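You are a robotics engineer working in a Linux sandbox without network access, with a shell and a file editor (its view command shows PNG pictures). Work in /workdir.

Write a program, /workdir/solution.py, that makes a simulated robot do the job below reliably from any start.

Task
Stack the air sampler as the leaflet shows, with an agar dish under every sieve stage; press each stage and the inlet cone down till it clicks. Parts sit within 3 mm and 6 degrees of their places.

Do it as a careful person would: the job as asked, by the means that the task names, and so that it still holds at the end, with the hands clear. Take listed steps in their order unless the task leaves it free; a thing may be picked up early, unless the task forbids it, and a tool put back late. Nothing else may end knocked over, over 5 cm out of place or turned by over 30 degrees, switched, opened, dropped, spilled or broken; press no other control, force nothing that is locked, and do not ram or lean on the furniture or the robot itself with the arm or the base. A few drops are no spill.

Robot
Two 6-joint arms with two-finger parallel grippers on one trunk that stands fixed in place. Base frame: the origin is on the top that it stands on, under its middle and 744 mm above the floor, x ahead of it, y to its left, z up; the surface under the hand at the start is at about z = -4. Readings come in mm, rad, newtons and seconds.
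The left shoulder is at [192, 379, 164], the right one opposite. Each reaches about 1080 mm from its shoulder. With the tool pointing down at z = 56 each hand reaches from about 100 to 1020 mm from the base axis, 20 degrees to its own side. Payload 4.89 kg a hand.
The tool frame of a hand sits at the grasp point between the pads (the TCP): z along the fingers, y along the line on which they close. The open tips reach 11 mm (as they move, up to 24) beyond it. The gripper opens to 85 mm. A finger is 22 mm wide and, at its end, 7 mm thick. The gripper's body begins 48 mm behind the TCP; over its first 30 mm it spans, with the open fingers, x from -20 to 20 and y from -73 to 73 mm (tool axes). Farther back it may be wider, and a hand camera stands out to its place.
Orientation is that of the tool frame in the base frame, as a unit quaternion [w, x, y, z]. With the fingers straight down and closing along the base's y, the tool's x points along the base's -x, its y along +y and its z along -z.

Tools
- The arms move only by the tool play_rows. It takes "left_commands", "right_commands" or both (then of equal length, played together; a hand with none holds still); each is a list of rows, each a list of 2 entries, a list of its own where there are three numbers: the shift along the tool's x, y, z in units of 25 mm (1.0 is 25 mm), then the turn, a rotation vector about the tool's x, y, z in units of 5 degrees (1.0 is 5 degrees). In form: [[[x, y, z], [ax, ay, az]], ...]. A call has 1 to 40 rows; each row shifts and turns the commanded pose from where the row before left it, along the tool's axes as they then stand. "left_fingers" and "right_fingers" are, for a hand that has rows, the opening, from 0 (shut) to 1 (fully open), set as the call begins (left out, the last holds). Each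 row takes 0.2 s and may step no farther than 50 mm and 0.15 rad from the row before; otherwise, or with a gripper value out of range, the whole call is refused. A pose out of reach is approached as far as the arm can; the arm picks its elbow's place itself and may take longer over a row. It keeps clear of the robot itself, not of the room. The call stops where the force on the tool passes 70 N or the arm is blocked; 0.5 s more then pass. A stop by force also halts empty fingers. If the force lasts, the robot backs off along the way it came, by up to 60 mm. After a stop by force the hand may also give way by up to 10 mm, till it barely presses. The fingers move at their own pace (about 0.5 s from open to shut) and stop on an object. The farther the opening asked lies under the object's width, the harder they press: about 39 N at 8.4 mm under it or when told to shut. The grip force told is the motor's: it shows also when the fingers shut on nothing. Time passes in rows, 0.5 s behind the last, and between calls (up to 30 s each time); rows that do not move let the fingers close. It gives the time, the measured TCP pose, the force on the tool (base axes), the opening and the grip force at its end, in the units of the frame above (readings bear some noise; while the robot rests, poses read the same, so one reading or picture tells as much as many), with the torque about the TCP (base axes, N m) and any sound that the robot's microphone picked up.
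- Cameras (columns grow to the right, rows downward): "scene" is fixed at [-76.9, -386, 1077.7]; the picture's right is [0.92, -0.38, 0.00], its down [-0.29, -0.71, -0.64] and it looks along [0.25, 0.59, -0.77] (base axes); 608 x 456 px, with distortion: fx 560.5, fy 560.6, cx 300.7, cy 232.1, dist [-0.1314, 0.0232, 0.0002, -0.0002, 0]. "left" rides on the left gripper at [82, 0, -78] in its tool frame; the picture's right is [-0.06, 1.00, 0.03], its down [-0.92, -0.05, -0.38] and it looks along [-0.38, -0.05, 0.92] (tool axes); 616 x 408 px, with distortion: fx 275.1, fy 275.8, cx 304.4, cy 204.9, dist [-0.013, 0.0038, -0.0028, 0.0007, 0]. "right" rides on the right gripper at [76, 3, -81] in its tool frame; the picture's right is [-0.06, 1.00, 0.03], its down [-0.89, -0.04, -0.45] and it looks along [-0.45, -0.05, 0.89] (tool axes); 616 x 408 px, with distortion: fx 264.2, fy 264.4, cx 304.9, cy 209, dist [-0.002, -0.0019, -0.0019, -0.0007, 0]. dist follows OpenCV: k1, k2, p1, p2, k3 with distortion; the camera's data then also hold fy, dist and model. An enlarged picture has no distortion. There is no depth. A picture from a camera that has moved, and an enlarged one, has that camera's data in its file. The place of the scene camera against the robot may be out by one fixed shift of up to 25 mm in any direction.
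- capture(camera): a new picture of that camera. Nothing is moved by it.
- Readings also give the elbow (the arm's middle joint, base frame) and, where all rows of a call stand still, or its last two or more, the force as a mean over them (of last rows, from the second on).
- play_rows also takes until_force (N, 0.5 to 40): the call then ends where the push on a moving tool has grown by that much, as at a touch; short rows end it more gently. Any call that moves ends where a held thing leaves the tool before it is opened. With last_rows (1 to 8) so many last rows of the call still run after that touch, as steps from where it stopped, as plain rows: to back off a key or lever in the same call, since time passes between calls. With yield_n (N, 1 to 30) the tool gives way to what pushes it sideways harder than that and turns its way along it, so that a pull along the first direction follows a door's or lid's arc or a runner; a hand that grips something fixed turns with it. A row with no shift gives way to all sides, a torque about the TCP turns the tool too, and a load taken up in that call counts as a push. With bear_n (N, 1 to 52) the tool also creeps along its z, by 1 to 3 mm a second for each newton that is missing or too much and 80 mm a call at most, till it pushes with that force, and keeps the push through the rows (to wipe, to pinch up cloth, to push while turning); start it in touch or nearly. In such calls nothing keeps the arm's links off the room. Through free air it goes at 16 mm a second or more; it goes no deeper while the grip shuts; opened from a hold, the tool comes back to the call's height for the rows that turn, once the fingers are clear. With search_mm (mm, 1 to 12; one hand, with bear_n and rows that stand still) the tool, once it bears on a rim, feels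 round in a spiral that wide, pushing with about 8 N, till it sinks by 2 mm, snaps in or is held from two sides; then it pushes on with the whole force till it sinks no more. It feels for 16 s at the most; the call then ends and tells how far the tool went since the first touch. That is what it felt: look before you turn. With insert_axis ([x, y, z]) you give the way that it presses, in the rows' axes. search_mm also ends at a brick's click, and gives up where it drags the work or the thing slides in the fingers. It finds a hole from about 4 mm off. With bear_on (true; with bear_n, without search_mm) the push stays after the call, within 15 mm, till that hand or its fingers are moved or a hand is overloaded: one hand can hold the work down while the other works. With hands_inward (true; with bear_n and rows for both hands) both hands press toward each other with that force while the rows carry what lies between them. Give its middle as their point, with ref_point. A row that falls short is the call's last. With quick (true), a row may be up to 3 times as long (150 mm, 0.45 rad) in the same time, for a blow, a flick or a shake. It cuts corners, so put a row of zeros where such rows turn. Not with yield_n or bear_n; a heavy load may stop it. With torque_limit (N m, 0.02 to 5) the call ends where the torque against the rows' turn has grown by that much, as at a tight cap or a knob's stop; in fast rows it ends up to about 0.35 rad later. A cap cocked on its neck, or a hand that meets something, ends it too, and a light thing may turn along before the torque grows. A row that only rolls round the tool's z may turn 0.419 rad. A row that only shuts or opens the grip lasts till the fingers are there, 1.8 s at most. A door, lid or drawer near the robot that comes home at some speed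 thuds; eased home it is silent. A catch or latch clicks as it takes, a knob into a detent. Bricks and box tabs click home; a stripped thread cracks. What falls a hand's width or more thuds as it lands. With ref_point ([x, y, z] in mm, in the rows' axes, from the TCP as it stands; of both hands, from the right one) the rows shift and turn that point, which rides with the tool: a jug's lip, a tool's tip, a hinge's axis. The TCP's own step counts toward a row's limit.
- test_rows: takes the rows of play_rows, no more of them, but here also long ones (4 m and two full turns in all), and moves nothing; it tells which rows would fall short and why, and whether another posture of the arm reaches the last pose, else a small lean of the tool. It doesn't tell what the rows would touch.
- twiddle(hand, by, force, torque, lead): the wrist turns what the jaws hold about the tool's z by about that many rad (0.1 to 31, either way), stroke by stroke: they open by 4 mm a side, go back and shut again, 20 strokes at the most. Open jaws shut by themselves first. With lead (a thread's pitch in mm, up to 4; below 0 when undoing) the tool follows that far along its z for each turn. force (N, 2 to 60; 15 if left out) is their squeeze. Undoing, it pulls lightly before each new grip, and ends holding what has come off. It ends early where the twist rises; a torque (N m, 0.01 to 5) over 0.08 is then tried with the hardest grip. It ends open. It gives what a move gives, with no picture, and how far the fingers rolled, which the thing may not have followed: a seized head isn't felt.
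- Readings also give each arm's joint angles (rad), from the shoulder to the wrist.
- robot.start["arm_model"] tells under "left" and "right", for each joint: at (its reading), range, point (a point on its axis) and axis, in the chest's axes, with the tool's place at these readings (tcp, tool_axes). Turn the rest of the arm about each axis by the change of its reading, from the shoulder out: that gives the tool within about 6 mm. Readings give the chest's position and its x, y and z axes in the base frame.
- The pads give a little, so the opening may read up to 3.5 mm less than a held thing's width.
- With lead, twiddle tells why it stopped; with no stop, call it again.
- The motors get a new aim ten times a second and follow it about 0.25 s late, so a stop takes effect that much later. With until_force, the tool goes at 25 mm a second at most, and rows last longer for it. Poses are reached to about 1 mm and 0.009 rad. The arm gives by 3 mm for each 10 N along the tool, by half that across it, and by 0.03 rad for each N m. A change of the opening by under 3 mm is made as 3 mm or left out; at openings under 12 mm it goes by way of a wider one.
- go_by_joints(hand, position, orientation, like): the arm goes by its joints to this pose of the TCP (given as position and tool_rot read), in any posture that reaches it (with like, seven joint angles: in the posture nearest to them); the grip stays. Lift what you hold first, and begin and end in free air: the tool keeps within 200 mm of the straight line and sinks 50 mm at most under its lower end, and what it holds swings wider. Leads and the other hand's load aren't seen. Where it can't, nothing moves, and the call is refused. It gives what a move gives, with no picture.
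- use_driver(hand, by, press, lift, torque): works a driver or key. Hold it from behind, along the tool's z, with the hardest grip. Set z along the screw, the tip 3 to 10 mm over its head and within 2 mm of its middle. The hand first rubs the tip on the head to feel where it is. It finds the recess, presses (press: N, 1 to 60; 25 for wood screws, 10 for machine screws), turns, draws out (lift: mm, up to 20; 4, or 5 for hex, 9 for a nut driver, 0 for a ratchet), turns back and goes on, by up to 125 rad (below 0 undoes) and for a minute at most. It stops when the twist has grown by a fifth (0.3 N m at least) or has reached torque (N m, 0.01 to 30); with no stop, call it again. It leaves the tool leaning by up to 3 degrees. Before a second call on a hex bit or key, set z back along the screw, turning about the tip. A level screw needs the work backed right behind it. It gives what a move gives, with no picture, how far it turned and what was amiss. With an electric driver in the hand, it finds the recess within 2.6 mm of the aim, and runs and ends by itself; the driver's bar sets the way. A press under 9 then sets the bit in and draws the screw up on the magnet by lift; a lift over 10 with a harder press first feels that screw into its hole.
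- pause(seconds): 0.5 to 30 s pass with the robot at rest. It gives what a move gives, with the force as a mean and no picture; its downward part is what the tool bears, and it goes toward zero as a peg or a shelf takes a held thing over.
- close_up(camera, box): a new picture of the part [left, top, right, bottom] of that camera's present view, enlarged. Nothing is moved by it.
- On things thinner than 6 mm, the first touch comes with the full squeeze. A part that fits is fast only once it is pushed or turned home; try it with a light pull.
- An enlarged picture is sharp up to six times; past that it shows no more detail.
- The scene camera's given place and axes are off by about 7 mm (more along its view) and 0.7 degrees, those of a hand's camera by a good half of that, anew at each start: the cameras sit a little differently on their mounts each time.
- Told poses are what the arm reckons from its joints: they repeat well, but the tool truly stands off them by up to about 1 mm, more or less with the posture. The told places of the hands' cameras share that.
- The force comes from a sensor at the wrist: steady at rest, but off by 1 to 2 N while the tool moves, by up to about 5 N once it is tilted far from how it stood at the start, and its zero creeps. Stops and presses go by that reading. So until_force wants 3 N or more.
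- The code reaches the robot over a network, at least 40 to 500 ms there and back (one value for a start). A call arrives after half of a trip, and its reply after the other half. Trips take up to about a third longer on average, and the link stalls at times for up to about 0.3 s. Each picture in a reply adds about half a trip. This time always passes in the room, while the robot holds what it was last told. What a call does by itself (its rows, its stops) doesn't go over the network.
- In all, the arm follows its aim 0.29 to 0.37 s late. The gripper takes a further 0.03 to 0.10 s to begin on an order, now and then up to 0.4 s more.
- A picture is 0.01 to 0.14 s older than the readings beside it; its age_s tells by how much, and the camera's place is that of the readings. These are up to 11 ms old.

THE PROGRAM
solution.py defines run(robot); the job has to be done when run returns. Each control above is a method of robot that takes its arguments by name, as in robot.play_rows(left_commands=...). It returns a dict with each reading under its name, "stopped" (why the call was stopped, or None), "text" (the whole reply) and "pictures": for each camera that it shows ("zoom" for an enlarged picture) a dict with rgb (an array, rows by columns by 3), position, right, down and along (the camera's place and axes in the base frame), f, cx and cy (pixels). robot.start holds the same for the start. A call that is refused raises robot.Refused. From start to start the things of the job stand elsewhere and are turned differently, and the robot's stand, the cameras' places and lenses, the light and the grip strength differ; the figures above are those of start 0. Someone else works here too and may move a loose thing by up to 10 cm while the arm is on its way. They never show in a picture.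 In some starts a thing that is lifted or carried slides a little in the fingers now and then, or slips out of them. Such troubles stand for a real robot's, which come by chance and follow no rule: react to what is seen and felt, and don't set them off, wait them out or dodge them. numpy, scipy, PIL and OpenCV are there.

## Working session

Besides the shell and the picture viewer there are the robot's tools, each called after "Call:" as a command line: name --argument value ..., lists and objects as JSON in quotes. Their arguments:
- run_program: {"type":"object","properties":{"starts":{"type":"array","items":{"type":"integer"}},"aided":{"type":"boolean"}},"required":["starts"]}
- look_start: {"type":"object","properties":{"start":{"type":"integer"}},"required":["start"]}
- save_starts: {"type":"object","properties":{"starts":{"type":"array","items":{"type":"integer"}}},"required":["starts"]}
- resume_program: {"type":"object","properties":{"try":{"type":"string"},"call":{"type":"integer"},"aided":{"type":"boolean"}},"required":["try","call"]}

Start 0 reads:
time: 0.0
left_position: [349.4, 902.3, 278.0]
left_tool_rot: [0.0, 0.0, 1.0, 0.0]
left_wrist_force: [0.0, 0.0, 0.0]
left_ft_torque: [0.0, 0.0, 0.0]
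left_gripper_width: 85.0
left_grasp_force: 0.0
left_joint angles: [-1.271, 0.141, 0.0, 1.597, 1.737, 1.571, -1.271]
left_elbow: [84.1, 474.8, 584.9]
right_position: [388.4, 7.8, 360.1]
right_tool_rot: [0.0, 0.0, 1.0, 0.0]
right_wrist_force: [0.0, 0.0, 0.0]
right_ft_torque: [0.0, 0.0, 0.0]
right_gripper_width: 85.0
right_grasp_force: 0.1
right_joint angles: [0.665, 0.073, 0.0, 1.461, 1.532, 1.571, 0.665]
right_elbow: [80.0, -395.2, 587.9]
chest position: [0.2, -0.0, 164.1]
chest axes: [[1.0, 0.0001, 0.0], [-0.0001, 1.0, 0.0], [0.0, 0.0, 1.0]]
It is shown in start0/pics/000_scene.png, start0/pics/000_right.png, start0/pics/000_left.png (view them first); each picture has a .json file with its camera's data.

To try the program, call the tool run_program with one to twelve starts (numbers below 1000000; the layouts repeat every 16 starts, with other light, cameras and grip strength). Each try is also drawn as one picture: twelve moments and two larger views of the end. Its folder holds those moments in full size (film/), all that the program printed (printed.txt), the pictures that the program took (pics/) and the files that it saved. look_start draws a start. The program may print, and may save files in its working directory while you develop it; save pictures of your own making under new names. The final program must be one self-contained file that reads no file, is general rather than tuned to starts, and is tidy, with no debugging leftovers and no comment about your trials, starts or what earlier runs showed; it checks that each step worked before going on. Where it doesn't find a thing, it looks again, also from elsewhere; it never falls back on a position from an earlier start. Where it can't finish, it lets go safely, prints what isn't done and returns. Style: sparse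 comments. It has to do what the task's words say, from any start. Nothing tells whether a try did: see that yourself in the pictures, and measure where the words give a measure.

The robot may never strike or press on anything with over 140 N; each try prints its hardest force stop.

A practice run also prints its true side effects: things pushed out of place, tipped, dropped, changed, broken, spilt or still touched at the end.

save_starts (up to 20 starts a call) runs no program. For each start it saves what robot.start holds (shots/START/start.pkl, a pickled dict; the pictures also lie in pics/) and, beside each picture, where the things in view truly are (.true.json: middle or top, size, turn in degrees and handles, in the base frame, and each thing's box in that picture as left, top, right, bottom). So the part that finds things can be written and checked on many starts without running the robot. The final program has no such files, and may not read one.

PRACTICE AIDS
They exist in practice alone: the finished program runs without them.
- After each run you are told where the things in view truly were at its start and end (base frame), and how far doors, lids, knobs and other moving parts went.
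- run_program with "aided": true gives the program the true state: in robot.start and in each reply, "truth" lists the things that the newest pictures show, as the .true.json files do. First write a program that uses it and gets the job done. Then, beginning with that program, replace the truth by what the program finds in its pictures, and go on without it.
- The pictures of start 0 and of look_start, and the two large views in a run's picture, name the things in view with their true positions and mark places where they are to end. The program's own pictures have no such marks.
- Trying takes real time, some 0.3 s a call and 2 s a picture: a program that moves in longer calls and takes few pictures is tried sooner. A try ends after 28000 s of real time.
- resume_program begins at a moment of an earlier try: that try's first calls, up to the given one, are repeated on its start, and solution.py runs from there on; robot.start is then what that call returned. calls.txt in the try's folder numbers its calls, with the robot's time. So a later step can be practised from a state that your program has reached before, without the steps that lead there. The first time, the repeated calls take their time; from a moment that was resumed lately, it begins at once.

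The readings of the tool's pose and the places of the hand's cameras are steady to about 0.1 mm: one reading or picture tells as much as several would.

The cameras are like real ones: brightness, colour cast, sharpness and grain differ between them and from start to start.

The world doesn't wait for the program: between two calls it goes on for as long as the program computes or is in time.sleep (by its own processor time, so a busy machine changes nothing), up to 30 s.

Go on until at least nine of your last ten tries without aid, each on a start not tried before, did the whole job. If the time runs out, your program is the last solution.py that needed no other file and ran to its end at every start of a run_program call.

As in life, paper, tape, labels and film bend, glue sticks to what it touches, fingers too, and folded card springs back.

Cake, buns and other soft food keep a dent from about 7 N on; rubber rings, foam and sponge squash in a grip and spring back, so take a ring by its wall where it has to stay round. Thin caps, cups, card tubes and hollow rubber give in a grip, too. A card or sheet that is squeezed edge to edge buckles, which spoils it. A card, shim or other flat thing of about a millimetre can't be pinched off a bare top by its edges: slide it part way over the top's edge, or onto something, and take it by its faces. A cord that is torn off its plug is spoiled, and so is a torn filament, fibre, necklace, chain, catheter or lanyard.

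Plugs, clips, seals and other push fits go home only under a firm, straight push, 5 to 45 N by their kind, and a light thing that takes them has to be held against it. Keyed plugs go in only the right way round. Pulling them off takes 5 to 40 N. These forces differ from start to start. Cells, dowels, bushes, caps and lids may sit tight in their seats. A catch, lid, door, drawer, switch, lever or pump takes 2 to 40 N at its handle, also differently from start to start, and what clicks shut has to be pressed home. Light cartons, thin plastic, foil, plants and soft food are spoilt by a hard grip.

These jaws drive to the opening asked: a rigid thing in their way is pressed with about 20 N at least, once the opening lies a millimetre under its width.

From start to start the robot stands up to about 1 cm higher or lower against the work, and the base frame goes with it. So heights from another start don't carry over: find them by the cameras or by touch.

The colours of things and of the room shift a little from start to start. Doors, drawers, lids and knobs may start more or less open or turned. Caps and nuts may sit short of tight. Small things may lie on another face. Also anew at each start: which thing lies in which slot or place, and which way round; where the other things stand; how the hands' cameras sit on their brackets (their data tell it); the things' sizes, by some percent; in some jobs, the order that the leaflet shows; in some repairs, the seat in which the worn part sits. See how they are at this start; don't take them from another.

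```bash
cd /workdir; ls -laR . | head -50; cat start0/pics/*.json; nproc; free -g
```

```text
.:
total 16
drwxr-xr-x  4 agent agent 4096 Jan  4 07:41 .
drwxr-xr-x 22 root  root  4096 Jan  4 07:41 ..
drwxr-xr-x  2 agent agent 4096 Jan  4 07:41 pics
drwxr-xr-x  3 agent agent 4096 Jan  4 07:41 start0

./pics:
total 8
drwxr-xr-x 2 agent agent 4096 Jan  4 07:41 .
drwxr-xr-x 4 agent agent 4096 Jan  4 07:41 ..

./start0:
total 12
drwxr-xr-x 3 agent agent 4096 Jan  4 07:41 .
drwxr-xr-x 4 agent agent 4096 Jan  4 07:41 ..
drwxr-xr-x 2 agent agent 4096 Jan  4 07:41 pics

./start0/pics:
total 1064
drwxr-xr-x 2 agent agent   4096 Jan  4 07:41 .
drwxr-xr-x 3 agent agent   4096 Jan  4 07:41 ..
-rw-r--r-- 1 agent agent    273 Jan  1  1970 000_left.json
-rw-r--r-- 1 agent agent 357978 Jan  1  1970 000_left.png
-rw-r--r-- 1 agent agent    276 Jan  1  1970 000_right.json
-rw-r--r-- 1 agent agent 353090 Jan  1  1970 000_right.png
-rw-r--r-- 1 agent agent    275 Jan  1  1970 000_scene.json
-rw-r--r-- 1 agent agent 351230 Jan  1  1970 000_scene.png
{"position": [268.0, 903.4, 355.7], "right": [0.0647, 0.9975, -0.026], "down": [0.9224, -0.0498, 0.3832], "along": [0.381, -0.0487, -0.9233], "f": 275.1, "cx": 304.4, "cy": 204.9, "fy": 275.8, "dist": [-0.013, 0.0038, -0.0028, 0.0007, 0], "model": "radial", "age_s": 0.029}{"position": [313.1, 10.2, 439.8], "right": [0.0583, 0.9978, -0.0327], "down": [0.8919, -0.0373, 0.4509], "along": [0.4486, -0.0554, -0.8921], "f": 264.2, "cx": 304.9, "cy": 209.0, "fy": 264.4, "dist": [-0.002, -0.0019, -0.0019, -0.0007, 0], "model": "radial", "age_s": 0.039}{"position": [-76.9, -386.0, 1077.7], "right": [0.9235, -0.3836, 0.0], "down": [-0.2942, -0.7083, -0.6417], "along": [0.2462, 0.5926, -0.767], "f": 560.5, "cx": 300.7, "cy": 232.1, "fy": 560.6, "dist": [-0.1314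, 0.0232, 0.0002, -0.0002, 0], "model": "radial", "age_s": 0.055}2
               total        used        free      shared  buff/cache   available
Mem:               3           0           3           0           0           3
Swap:              0           0           0
```

View /workdir/start0/pics/000_scene.png

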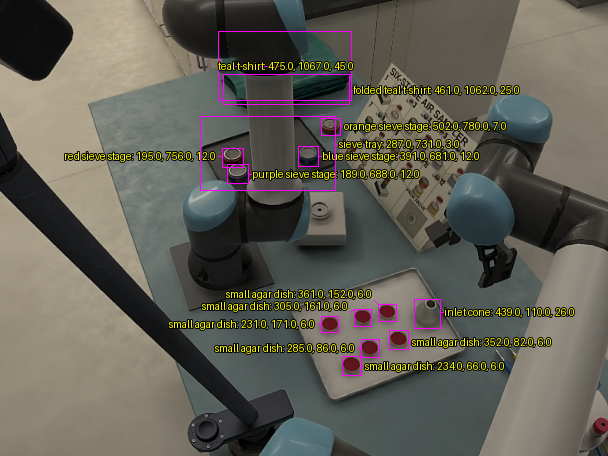

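View /workdir/start0/pics/000_right.png

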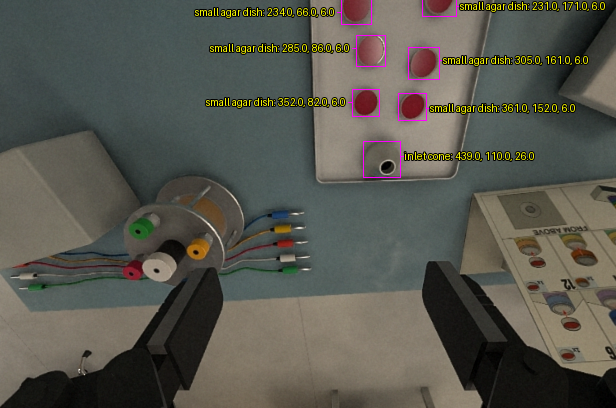

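View /workdir/start0/pics/000_left.png

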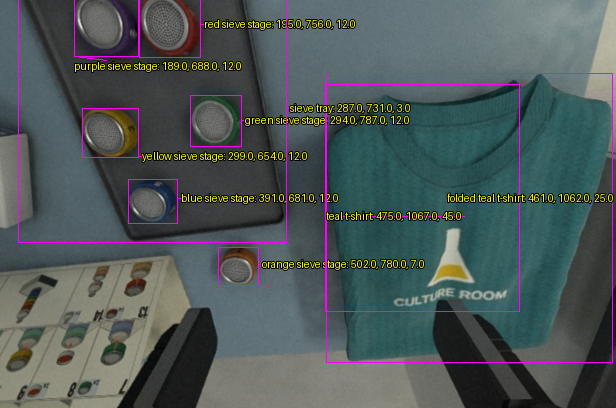

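Call:
save_starts --starts '[0,1,2,3,4,5,6,7,8,9,10,11,12,13,14,15]'

```text
shots/0: start.pkl, pics/000_scene.true.json, pics/000_right.true.json, pics/000_left.true.json
shots/1: start.pkl, pics/000_scene.true.json, pics/000_right.true.json, pics/000_left.true.json
shots/2: start.pkl, pics/000_scene.true.json, pics/000_right.true.json, pics/000_left.true.json
shots/3: start.pkl, pics/000_scene.true.json, pics/000_right.true.json, pics/000_left.true.json
shots/4: start.pkl, pics/000_scene.true.json, pics/000_right.true.json, pics/000_left.true.json
shots/5: start.pkl, pics/000_scene.true.json, pics/000_right.true.json, pics/000_left.true.json
shots/6: start.pkl, pics/000_scene.true.json, pics/000_right.true.json, pics/000_left.true.json
shots/7: start.pkl, pics/000_scene.true.json, pics/000_right.true.json, pics/000_left.true.json
shots/8: start.pkl, pics/000_scene.true.json, pics/000_right.true.json, pics/000_left.true.json
shots/9: start.pkl, pics/000_scene.true.json, pics/000_right.true.json, pics/000_left.true.json
shots/10: start.pkl, pics/000_scene.true.json, pics/000_right.true.json, pics/000_left.true.json
shots/11: start.pkl, pics/000_scene.true.json, pics/000_right.true.json, pics/000_left.true.json
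shots/12: start.pkl, pics/000_scene.true.json, pics/000_right.true.json, pics/000_left.true.json
shots/13: start.pkl, pics/000_scene.true.json, pics/000_right.true.json, pics/000_left.true.json
shots/14: start.pkl, pics/000_scene.true.json, pics/000_right.true.json, pics/000_left.true.json
shots/15: start.pkl, pics/000_scene.true.json, pics/000_right.true.json, pics/000_left.true.json
```

```bash
cd /workdir; ls shots/0/pics; cat shots/0/pics/*.true.json; python3 -c "
import pickle
d=pickle.load(open('shots/0/start.pkl','rb'))
for k,v in d.items():
    if k=='pictures':
        for c,p in v.items(): print(c,{a:(b if a!='rgb' else b.shape) for a,b in p.items()})
    else: print(k,repr(v))
"; python3 -V; python3 -c "import cv2,scipy,numpy;print(cv2.__version__,scipy.__version__,numpy.__version__)"; pip list 2>/dev/null
```

```text
000_left.json
000_left.png
000_left.true.json
000_right.json
000_right.png
000_right.true.json
000_scene.json
000_scene.png
000_scene.true.json
{"time_s": 0.0, "things": [{"name": "small agar dish", "centre": [231.0, 171.0, 6.0], "size": [37.0, 37.0, 12.0], "yaw": -31.0, "tilt": 0, "foot_top_z": [0.0, 12.0]}, {"name": "small agar dish", "centre": [234.0, 66.0, 6.0], "size": [37.0, 37.0, 12.0], "yaw": -69.0, "tilt": 0, "foot_top_z": [0.0, 12.0]}, {"name": "small agar dish", "centre": [305.0, 161.0, 6.0], "size": [37.0, 37.0, 12.0], "yaw": 96.0, "tilt": 0, "foot_top_z": [0.0, 12.0]}, {"name": "small agar dish", "centre": [285.0, 86.0, 6.0], "size": [37.0, 37.0, 12.0], "yaw": -93.0, "tilt": 0, "foot_top_z": [0.0, 12.0]}, {"name": "small agar dish", "centre": [361.0, 152.0, 6.0], "size": [37.0, 37.0, 12.0], "yaw": -155.0, "tilt": 0, "foot_top_z": [0.0, 12.0]}, {"name": "small agar dish", "centre": [352.0, 82.0, 6.0], "size": [37.0, 37.0, 12.0], "yaw":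 -168.0, "tilt": 0, "foot_top_z": [0.0, 12.0]}, {"name": "purple sieve stage", "centre": [189.0, 688.0, 12.0], "size": [56.0, 56.0, 23.0], "yaw": 115.0, "tilt": 0, "foot_top_z": [0.0, 23.0], "box": [74, -7, 138, 56]}, {"name": "blue sieve stage", "centre": [391.0, 681.0, 12.0], "size": [56.0, 56.0, 23.0], "yaw": -75.0, "tilt": 0, "foot_top_z": [0.0, 23.0], "box": [128, 179, 177, 223]}, {"name": "green sieve stage", "centre": [294.0, 787.0, 12.0], "size": [56.0, 56.0, 23.0], "yaw": 34.0, "tilt": 0, "foot_top_z": [0.0, 23.0], "box": [190, 95, 241, 146]}, {"name": "yellow sieve stage", "centre": [299.0, 654.0, 12.0], "size": [56.0, 56.0, 23.0], "yaw": 142.0, "tilt": 0, "foot_top_z": [0.0, 23.0], "box": [82, 108, 138, 157]}, {"name": "orange sieve stage", "centre": [502.0, 780.0, 7.0], "size": [56.0, 56.0, 23.0], "yaw": -148.0, "tilt": 0, "foot_top_z": [-4.0, 19.0], "box": [218, 247, 258, 285]}, {"name": "red sieve stage", "centre": [195.0, 756.0, 12.0], "size": [56.0, 56.0, 23.0], "yaw": -115.0, "tilt": 0, "foot_top_z": [0.0, 23.0], "box": [139, -7, 200, 57]}, {"name": "inlet cone", "centre": [439.0, 110.0, 26.0], "size": [56.0, 56.0, 53.0], "yaw": -164.0, "tilt": 0, "foot_top_z": [0.0, 53.0]}, {"name": "teal t-shirt", "centre": [475.0, 1067.0, 45.0], "corners": [[320.0, 916.0, 45.0], [638.0, 938.0, 61.0], [626.0, 1213.0, 42.0], [303.0, 1199.0, 46.0]], "top_z": 67.0, "own_corners": [[320.0, 1013.0, 43.0], [315.0, 1105.0, 44.0], [414.0, 1164.0, 45.0], [425.0, 963.0, 44.0]], "lies_open": 0.28, "neck": [291.0, 1057.0, 37.0], "box": [326, 73, 612, 362]}, {"name": "folded teal t-shirt", "centre": [461.0, 1062.0, 25.0], "size": [286.0, 372.0, 20.0], "yaw": 94.0, "tilt": 0, "foot_top_z": [15.0, 35.0], "box": [325, 84, 519, 311]}, {"name": "sieve tray", "centre": [287.0, 731.0, 3.0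], "size": [233.0, 313.0, 15.0], "yaw": -85.0, "tilt": 0, "foot_top_z": [-4.0, 10.0], "box": [18, -8, 286, 242]}]}{"time_s": 0.0, "things": [{"name": "small agar dish", "centre": [231.0, 171.0, 6.0], "size": [37.0, 37.0, 12.0], "yaw": -31.0, "tilt": 0, "foot_top_z": [0.0, 12.0], "box": [422, -3, 456, 16]}, {"name": "small agar dish", "centre": [234.0, 66.0, 6.0], "size": [37.0, 37.0, 12.0], "yaw": -69.0, "tilt": 0, "foot_top_z": [0.0, 12.0], "box": [341, -4, 371, 24]}, {"name": "small agar dish", "centre": [305.0, 161.0, 6.0], "size": [37.0, 37.0, 12.0], "yaw": 96.0, "tilt": 0, "foot_top_z": [0.0, 12.0], "box": [408, 47, 439, 79]}, {"name": "small agar dish", "centre": [285.0, 86.0, 6.0], "size": [37.0, 37.0, 12.0], "yaw": -93.0, "tilt": 0, "foot_top_z": [0.0, 12.0], "box": [356, 35, 385, 66]}, {"name": "small agar dish", "centre": [361.0, 152.0, 6.0], "size": [37.0, 37.0, 12.0], "yaw": -155.0, "tilt": 0, "foot_top_z": [0.0, 12.0], "box": [398, 93, 426, 120]}, {"name": "small agar dish", "centre": [352.0, 82.0, 6.0], "size": [37.0, 37.0, 12.0], "yaw": -168.0, "tilt": 0, "foot_top_z": [0.0, 12.0], "box": [352, 89, 379, 116]}, {"name": "purple sieve stage", "centre": [189.0, 688.0, 12.0], "size": [56.0, 56.0, 23.0], "yaw": 115.0, "tilt": 0, "foot_top_z": [0.0, 23.0]}, {"name": "blue sieve stage", "centre": [391.0, 681.0, 12.0], "size": [56.0, 56.0, 23.0], "yaw": -75.0, "tilt": 0, "foot_top_z": [0.0, 23.0]}, {"name": "green sieve stage", "centre": [294.0, 787.0, 12.0], "size": [56.0, 56.0, 23.0], "yaw": 34.0, "tilt": 0, "foot_top_z": [0.0, 23.0]}, {"name": "yellow sieve stage", "centre": [299.0, 654.0, 12.0], "size": [56.0, 56.0, 23.0], "yaw": 142.0, "tilt": 0, "foot_top_z": [0.0, 23.0]}, {"name": "orange sieve stage", "centre": [502.0, 780.0, 7.0], "size": [56.0, 56.0, 23.0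], "yaw": -148.0, "tilt": 0, "foot_top_z": [-4.0, 19.0]}, {"name": "red sieve stage", "centre": [195.0, 756.0, 12.0], "size": [56.0, 56.0, 23.0], "yaw": -115.0, "tilt": 0, "foot_top_z": [0.0, 23.0]}, {"name": "inlet cone", "centre": [439.0, 110.0, 26.0], "size": [56.0, 56.0, 53.0], "yaw": -164.0, "tilt": 0, "foot_top_z": [0.0, 53.0], "box": [363, 141, 400, 177]}, {"name": "teal t-shirt", "centre": [475.0, 1067.0, 45.0], "corners": [[320.0, 916.0, 45.0], [638.0, 938.0, 61.0], [626.0, 1213.0, 42.0], [303.0, 1199.0, 46.0]], "top_z": 67.0, "own_corners": [[320.0, 1013.0, 43.0], [315.0, 1105.0, 44.0], [414.0, 1164.0, 45.0], [425.0, 963.0, 44.0]], "lies_open": 0.28, "neck": [291.0, 1057.0, 37.0]}, {"name": "folded teal t-shirt", "centre": [461.0, 1062.0, 25.0], "size": [286.0, 372.0, 20.0], "yaw": 94.0, "tilt": 0, "foot_top_z": [15.0, 35.0]}, {"name": "sieve tray", "centre": [287.0, 731.0, 3.0], "size": [233.0, 313.0, 15.0], "yaw": -85.0, "tilt": 0, "foot_top_z": [-4.0, 10.0]}]}{"time_s": 0.0, "things": [{"name": "small agar dish", "centre": [231.0, 171.0, 6.0], "size": [37.0, 37.0, 12.0], "yaw": -31.0, "tilt": 0, "foot_top_z": [0.0, 12.0], "box": [321, 316, 338, 332]}, {"name": "small agar dish", "centre": [234.0, 66.0, 6.0], "size": [37.0, 37.0, 12.0], "yaw": -69.0, "tilt": 0, "foot_top_z": [0.0, 12.0], "box": [342, 356, 361, 375]}, {"name": "small agar dish", "centre": [305.0, 161.0, 6.0], "size": [37.0, 37.0, 12.0], "yaw": 96.0, "tilt": 0, "foot_top_z": [0.0, 12.0], "box": [354, 309, 371, 326]}, {"name": "small agar dish", "centre": [285.0, 86.0, 6.0], "size": [37.0, 37.0, 12.0], "yaw": -93.0, "tilt": 0, "foot_top_z": [0.0, 12.0], "box": [361, 339, 379, 357]}, {"name": "small agar dish", "centre": [361.0, 152.0, 6.0], "size": [37.0, 37.0, 12.0], "yaw": -155.0, "tilt": 0, "foot_top_z":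 [0.0, 12.0], "box": [378, 304, 396, 321]}, {"name": "small agar dish", "centre": [352.0, 82.0, 6.0], "size": [37.0, 37.0, 12.0], "yaw": -168.0, "tilt": 0, "foot_top_z": [0.0, 12.0], "box": [389, 330, 408, 349]}, {"name": "purple sieve stage", "centre": [189.0, 688.0, 12.0], "size": [56.0, 56.0, 23.0], "yaw": 115.0, "tilt": 0, "foot_top_z": [0.0, 23.0], "box": [227, 164, 248, 183]}, {"name": "blue sieve stage", "centre": [391.0, 681.0, 12.0], "size": [56.0, 56.0, 23.0], "yaw": -75.0, "tilt": 0, "foot_top_z": [0.0, 23.0], "box": [298, 146, 318, 166]}, {"name": "green sieve stage", "centre": [294.0, 787.0, 12.0], "size": [56.0, 56.0, 23.0], "yaw": 34.0, "tilt": 0, "foot_top_z": [0.0, 23.0]}, {"name": "yellow sieve stage", "centre": [299.0, 654.0, 12.0], "size": [56.0, 56.0, 23.0], "yaw": 142.0, "tilt": 0, "foot_top_z": [0.0, 23.0]}, {"name": "orange sieve stage", "centre": [502.0, 780.0, 7.0], "size": [56.0, 56.0, 23.0], "yaw": -148.0, "tilt": 0, "foot_top_z": [-4.0, 19.0], "box": [321, 118, 340, 135]}, {"name": "red sieve stage", "centre": [195.0, 756.0, 12.0], "size": [56.0, 56.0, 23.0], "yaw": -115.0, "tilt": 0, "foot_top_z": [0.0, 23.0], "box": [222, 148, 243, 167]}, {"name": "inlet cone", "centre": [439.0, 110.0, 26.0], "size": [56.0, 56.0, 53.0], "yaw": -164.0, "tilt": 0, "foot_top_z": [0.0, 53.0], "box": [414, 299, 440, 328]}, {"name": "teal t-shirt", "centre": [475.0, 1067.0, 45.0], "corners": [[320.0, 916.0, 45.0], [638.0, 938.0, 61.0], [626.0, 1213.0, 42.0], [303.0, 1199.0, 46.0]], "top_z": 67.0, "own_corners": [[320.0, 1013.0, 43.0], [315.0, 1105.0, 44.0], [414.0, 1164.0, 45.0], [425.0, 963.0, 44.0]], "lies_open": 0.28, "neck": [291.0, 1057.0, 37.0], "box": [218, 31, 351, 100]}, {"name": "folded teal t-shirt", "centre": [461.0, 1062.0, 25.0], "size": [286.0, 372.0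, 20.0], "yaw": 94.0, "tilt": 0, "foot_top_z": [15.0, 35.0], "box": [223, 74, 349, 104]}, {"name": "sieve tray", "centre": [287.0, 731.0, 3.0], "size": [233.0, 313.0, 15.0], "yaw": -85.0, "tilt": 0, "foot_top_z": [-4.0, 10.0], "box": [200, 116, 335, 190]}]}stopped None
text 'time: 0.0\nleft_position: [349.4, 902.3, 278.0]\nleft_tool_rot: [0.0, 0.0, 1.0, 0.0]\nleft_wrist_force: [0.0, 0.0, 0.0]\nleft_ft_torque: [0.0, 0.0, 0.0]\nleft_gripper_width: 85.0\nleft_grasp_force: 0.0\nleft_joint angles: [-1.271, 0.141, 0.0, 1.597, 1.737, 1.571, -1.271]\nleft_elbow: [84.1, 474.8, 584.9]\nright_position: [388.4, 7.8, 360.1]\nright_tool_rot: [0.0, 0.0, 1.0, 0.0]\nright_wrist_force: [0.0, 0.0, 0.0]\nright_ft_torque: [0.0, 0.0, 0.0]\nright_gripper_width: 85.0\nright_grasp_force: 0.1\nright_joint angles: [0.665, 0.073, 0.0, 1.461, 1.532, 1.571, 0.665]\nright_elbow: [80.0, -395.2, 587.9]\nchest position: [0.2, -0.0, 164.1]\nchest axes: [[1.0, 0.0001, 0.0], [-0.0001, 1.0, 0.0], [0.0, 0.0, 1.0]]'
time 0.0
left_position [349.4, 902.3, 278.0]
left_tool_rot [0.0, 0.0, 1.0, 0.0]
left_wrist_force [0.0, 0.0, 0.0]
left_ft_torque [0.0, 0.0, 0.0]
left_gripper_width 85.0
left_grasp_force 0.0
left_joint angles [-1.271, 0.141, 0.0, 1.597, 1.737, 1.571, -1.271]
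left_elbow [84.1, 474.8, 584.9]
right_position [388.4, 7.8, 360.1]
right_tool_rot [0.0, 0.0, 1.0, 0.0]
right_wrist_force [0.0, 0.0, 0.0]
right_ft_torque [0.0, 0.0, 0.0]
right_gripper_width 85.0
right_grasp_force 0.1
right_joint angles [0.665, 0.073, 0.0, 1.461, 1.532, 1.571, 0.665]
right_elbow [80.0, -395.2, 587.9]
chest position [0.2, -0.0, 164.1]
chest axes [[1.0, 0.0001, 0.0], [-0.0001, 1.0, 0.0], [0.0, 0.0, 1.0]]
scene {'position': array([ -76.9, -386. , 1077.7]), 'right': array([ 0.9235, -0.3836,  0.    ]), 'down': array([-0.2942, -0.7083, -0.6417]), 'along': array([ 0.2462,  0.5926, -0.767 ]), 'f': 560.5, 'cx': 300.7, 'cy': 232.1, 'fy': 560.6, 'dist': array([-0.1314,  0.0232,  0.0002, -0.0002,  0.    ]), 'model': 'radial', 'age_s': 0.055, 'rgb': (456, 608, 3)}
right {'position': array([313.1,  10.2, 439.8]), 'right': array([ 0.0583,  0.9978, -0.0327]), 'down': array([ 0.8919, -0.0373,  0.4509]), 'along': array([ 0.4486, -0.0554, -0.8921]), 'f': 264.2, 'cx': 304.9, 'cy': 209.0, 'fy': 264.4, 'dist': array([-0.002 , -0.0019, -0.0019, -0.0007,  0.    ]), 'model': 'radial', 'age_s': 0.039, 'rgb': (408, 616, 3)}
left {'position': array([268. , 903.4, 355.7]), 'right': array([ 0.0647,  0.9975, -0.026 ]), 'down': array([ 0.9224, -0.0498,  0.3832]), 'along': array([ 0.381 , -0.0487, -0.9233]), 'f': 275.1, 'cx': 304.4, 'cy': 204.9, 'fy': 275.8, 'dist': array([-0.013 ,  0.0038, -0.0028,  0.0007,  0.    ]), 'model': 'radial', 'age_s': 0.029, 'rgb': (408, 616, 3)}
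arm_model {'left': {'at': [-1.27077, 0.1405, 0.0, 1.59628, 1.73695, 1.57062, -1.27095], 'range': [[-2.96706, 2.96706], [-1.65806, 1.95477], [0.0, 0.0], [0.03491, 2.86234], [-1.15192, 4.76475], [-2.96706, 2.96706], [-3.05433, 3.05433]], 'point': [[60.0, 420.0, 0.0], [191.8, 379.2, 0.0], [191.8, 379.2, 0.0], [84.3, 474.8, 420.8], [198.6, 844.1, 356.0], [319.9, 806.6, 356.0], [349.5, 902.1, 256.0]], 'axis': [[0.0, 0.0, -1.0], [-0.9553, 0.2956, 0.0], [0.0, 0.0, 0.0], [-0.9553, 0.2956, 0.0], [0.9553, -0.2956, 0.0], [0.2956, 0.9553, 0.0], [-0.0001, 0.0, 1.0]], 'slides': [False, False, False, False, False, False, False], 'tcp': [349.5, 902.1, 114.0], 'tool_axes': [[-1.0, 0.0002, -0.0001], [0.0002, 1.0, 0.0], [0.0001, 0.0, -1.0]]}, 'right': {'at': [0.6648, 0.07243, 0.0, 1.46136, 1.53327, 1.57097, 0.66497], 'range': [[-2.96706, 2.96706], [-1.65806, 1.95477], [0.0, 0.0], [0.03491, 2.86234], [-1.15192, 4.76475], [-2.96706, 2.96706], [-3.05433, 3.05433]], 'point': [[60.0, -420.0, 0.0], [-25.1, -311.4, 0.0], [-25.1, -311.4, 0.0], [79.9, -395.5, 423.9], [388.2, -153.8, 438.4], [309.8, -53.9, 438.4], [388.5, 7.8, 338.3]], 'axis': [[0.0, 0.0, 1.0], [-0.6169, 0.787, 0.0], [0.0, 0.0, 0.0], [-0.6169, 0.787, 0.0], [0.6169, -0.787, 0.0], [-0.787, -0.6169, 0.0006], [-0.0004, -0.0006, -1.0]], 'slides': [False, False, False, False, False, False, False], 'tcp': [388.5, 7.7, 196.3], 'tool_axes': [[-1.0, 0.0002, 0.0004], [0.0002, 1.0, -0.0006], [-0.0004, -0.0006, -1.0]]}}
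Python 3.13.15
4.12.0 1.16.1 2.3.5
```

```bash
cd /workdir; mkdir -p v; python3 -c "
import pickle,numpy as np,cv2
for g in range(2):
    ims=[]
    for s in range(g*8,g*8+8):
        d=pickle.load(open(f'shots/{s}/start.pkl','rb'))
        im=np.array(d['pictures']['scene']['rgb'])[:,:,::-1].copy()
        cv2.putText(im,str(s),(10,30),0,1,(0,255,255),2)
        ims.append(im)
    ims.append(im*0)
    cv2.imwrite(f'v/sc{g}.png',np.vstack([np.hstack(ims[i*3:i*3+3]) for i in range(3)]))
"
```

```text
(no output)
```

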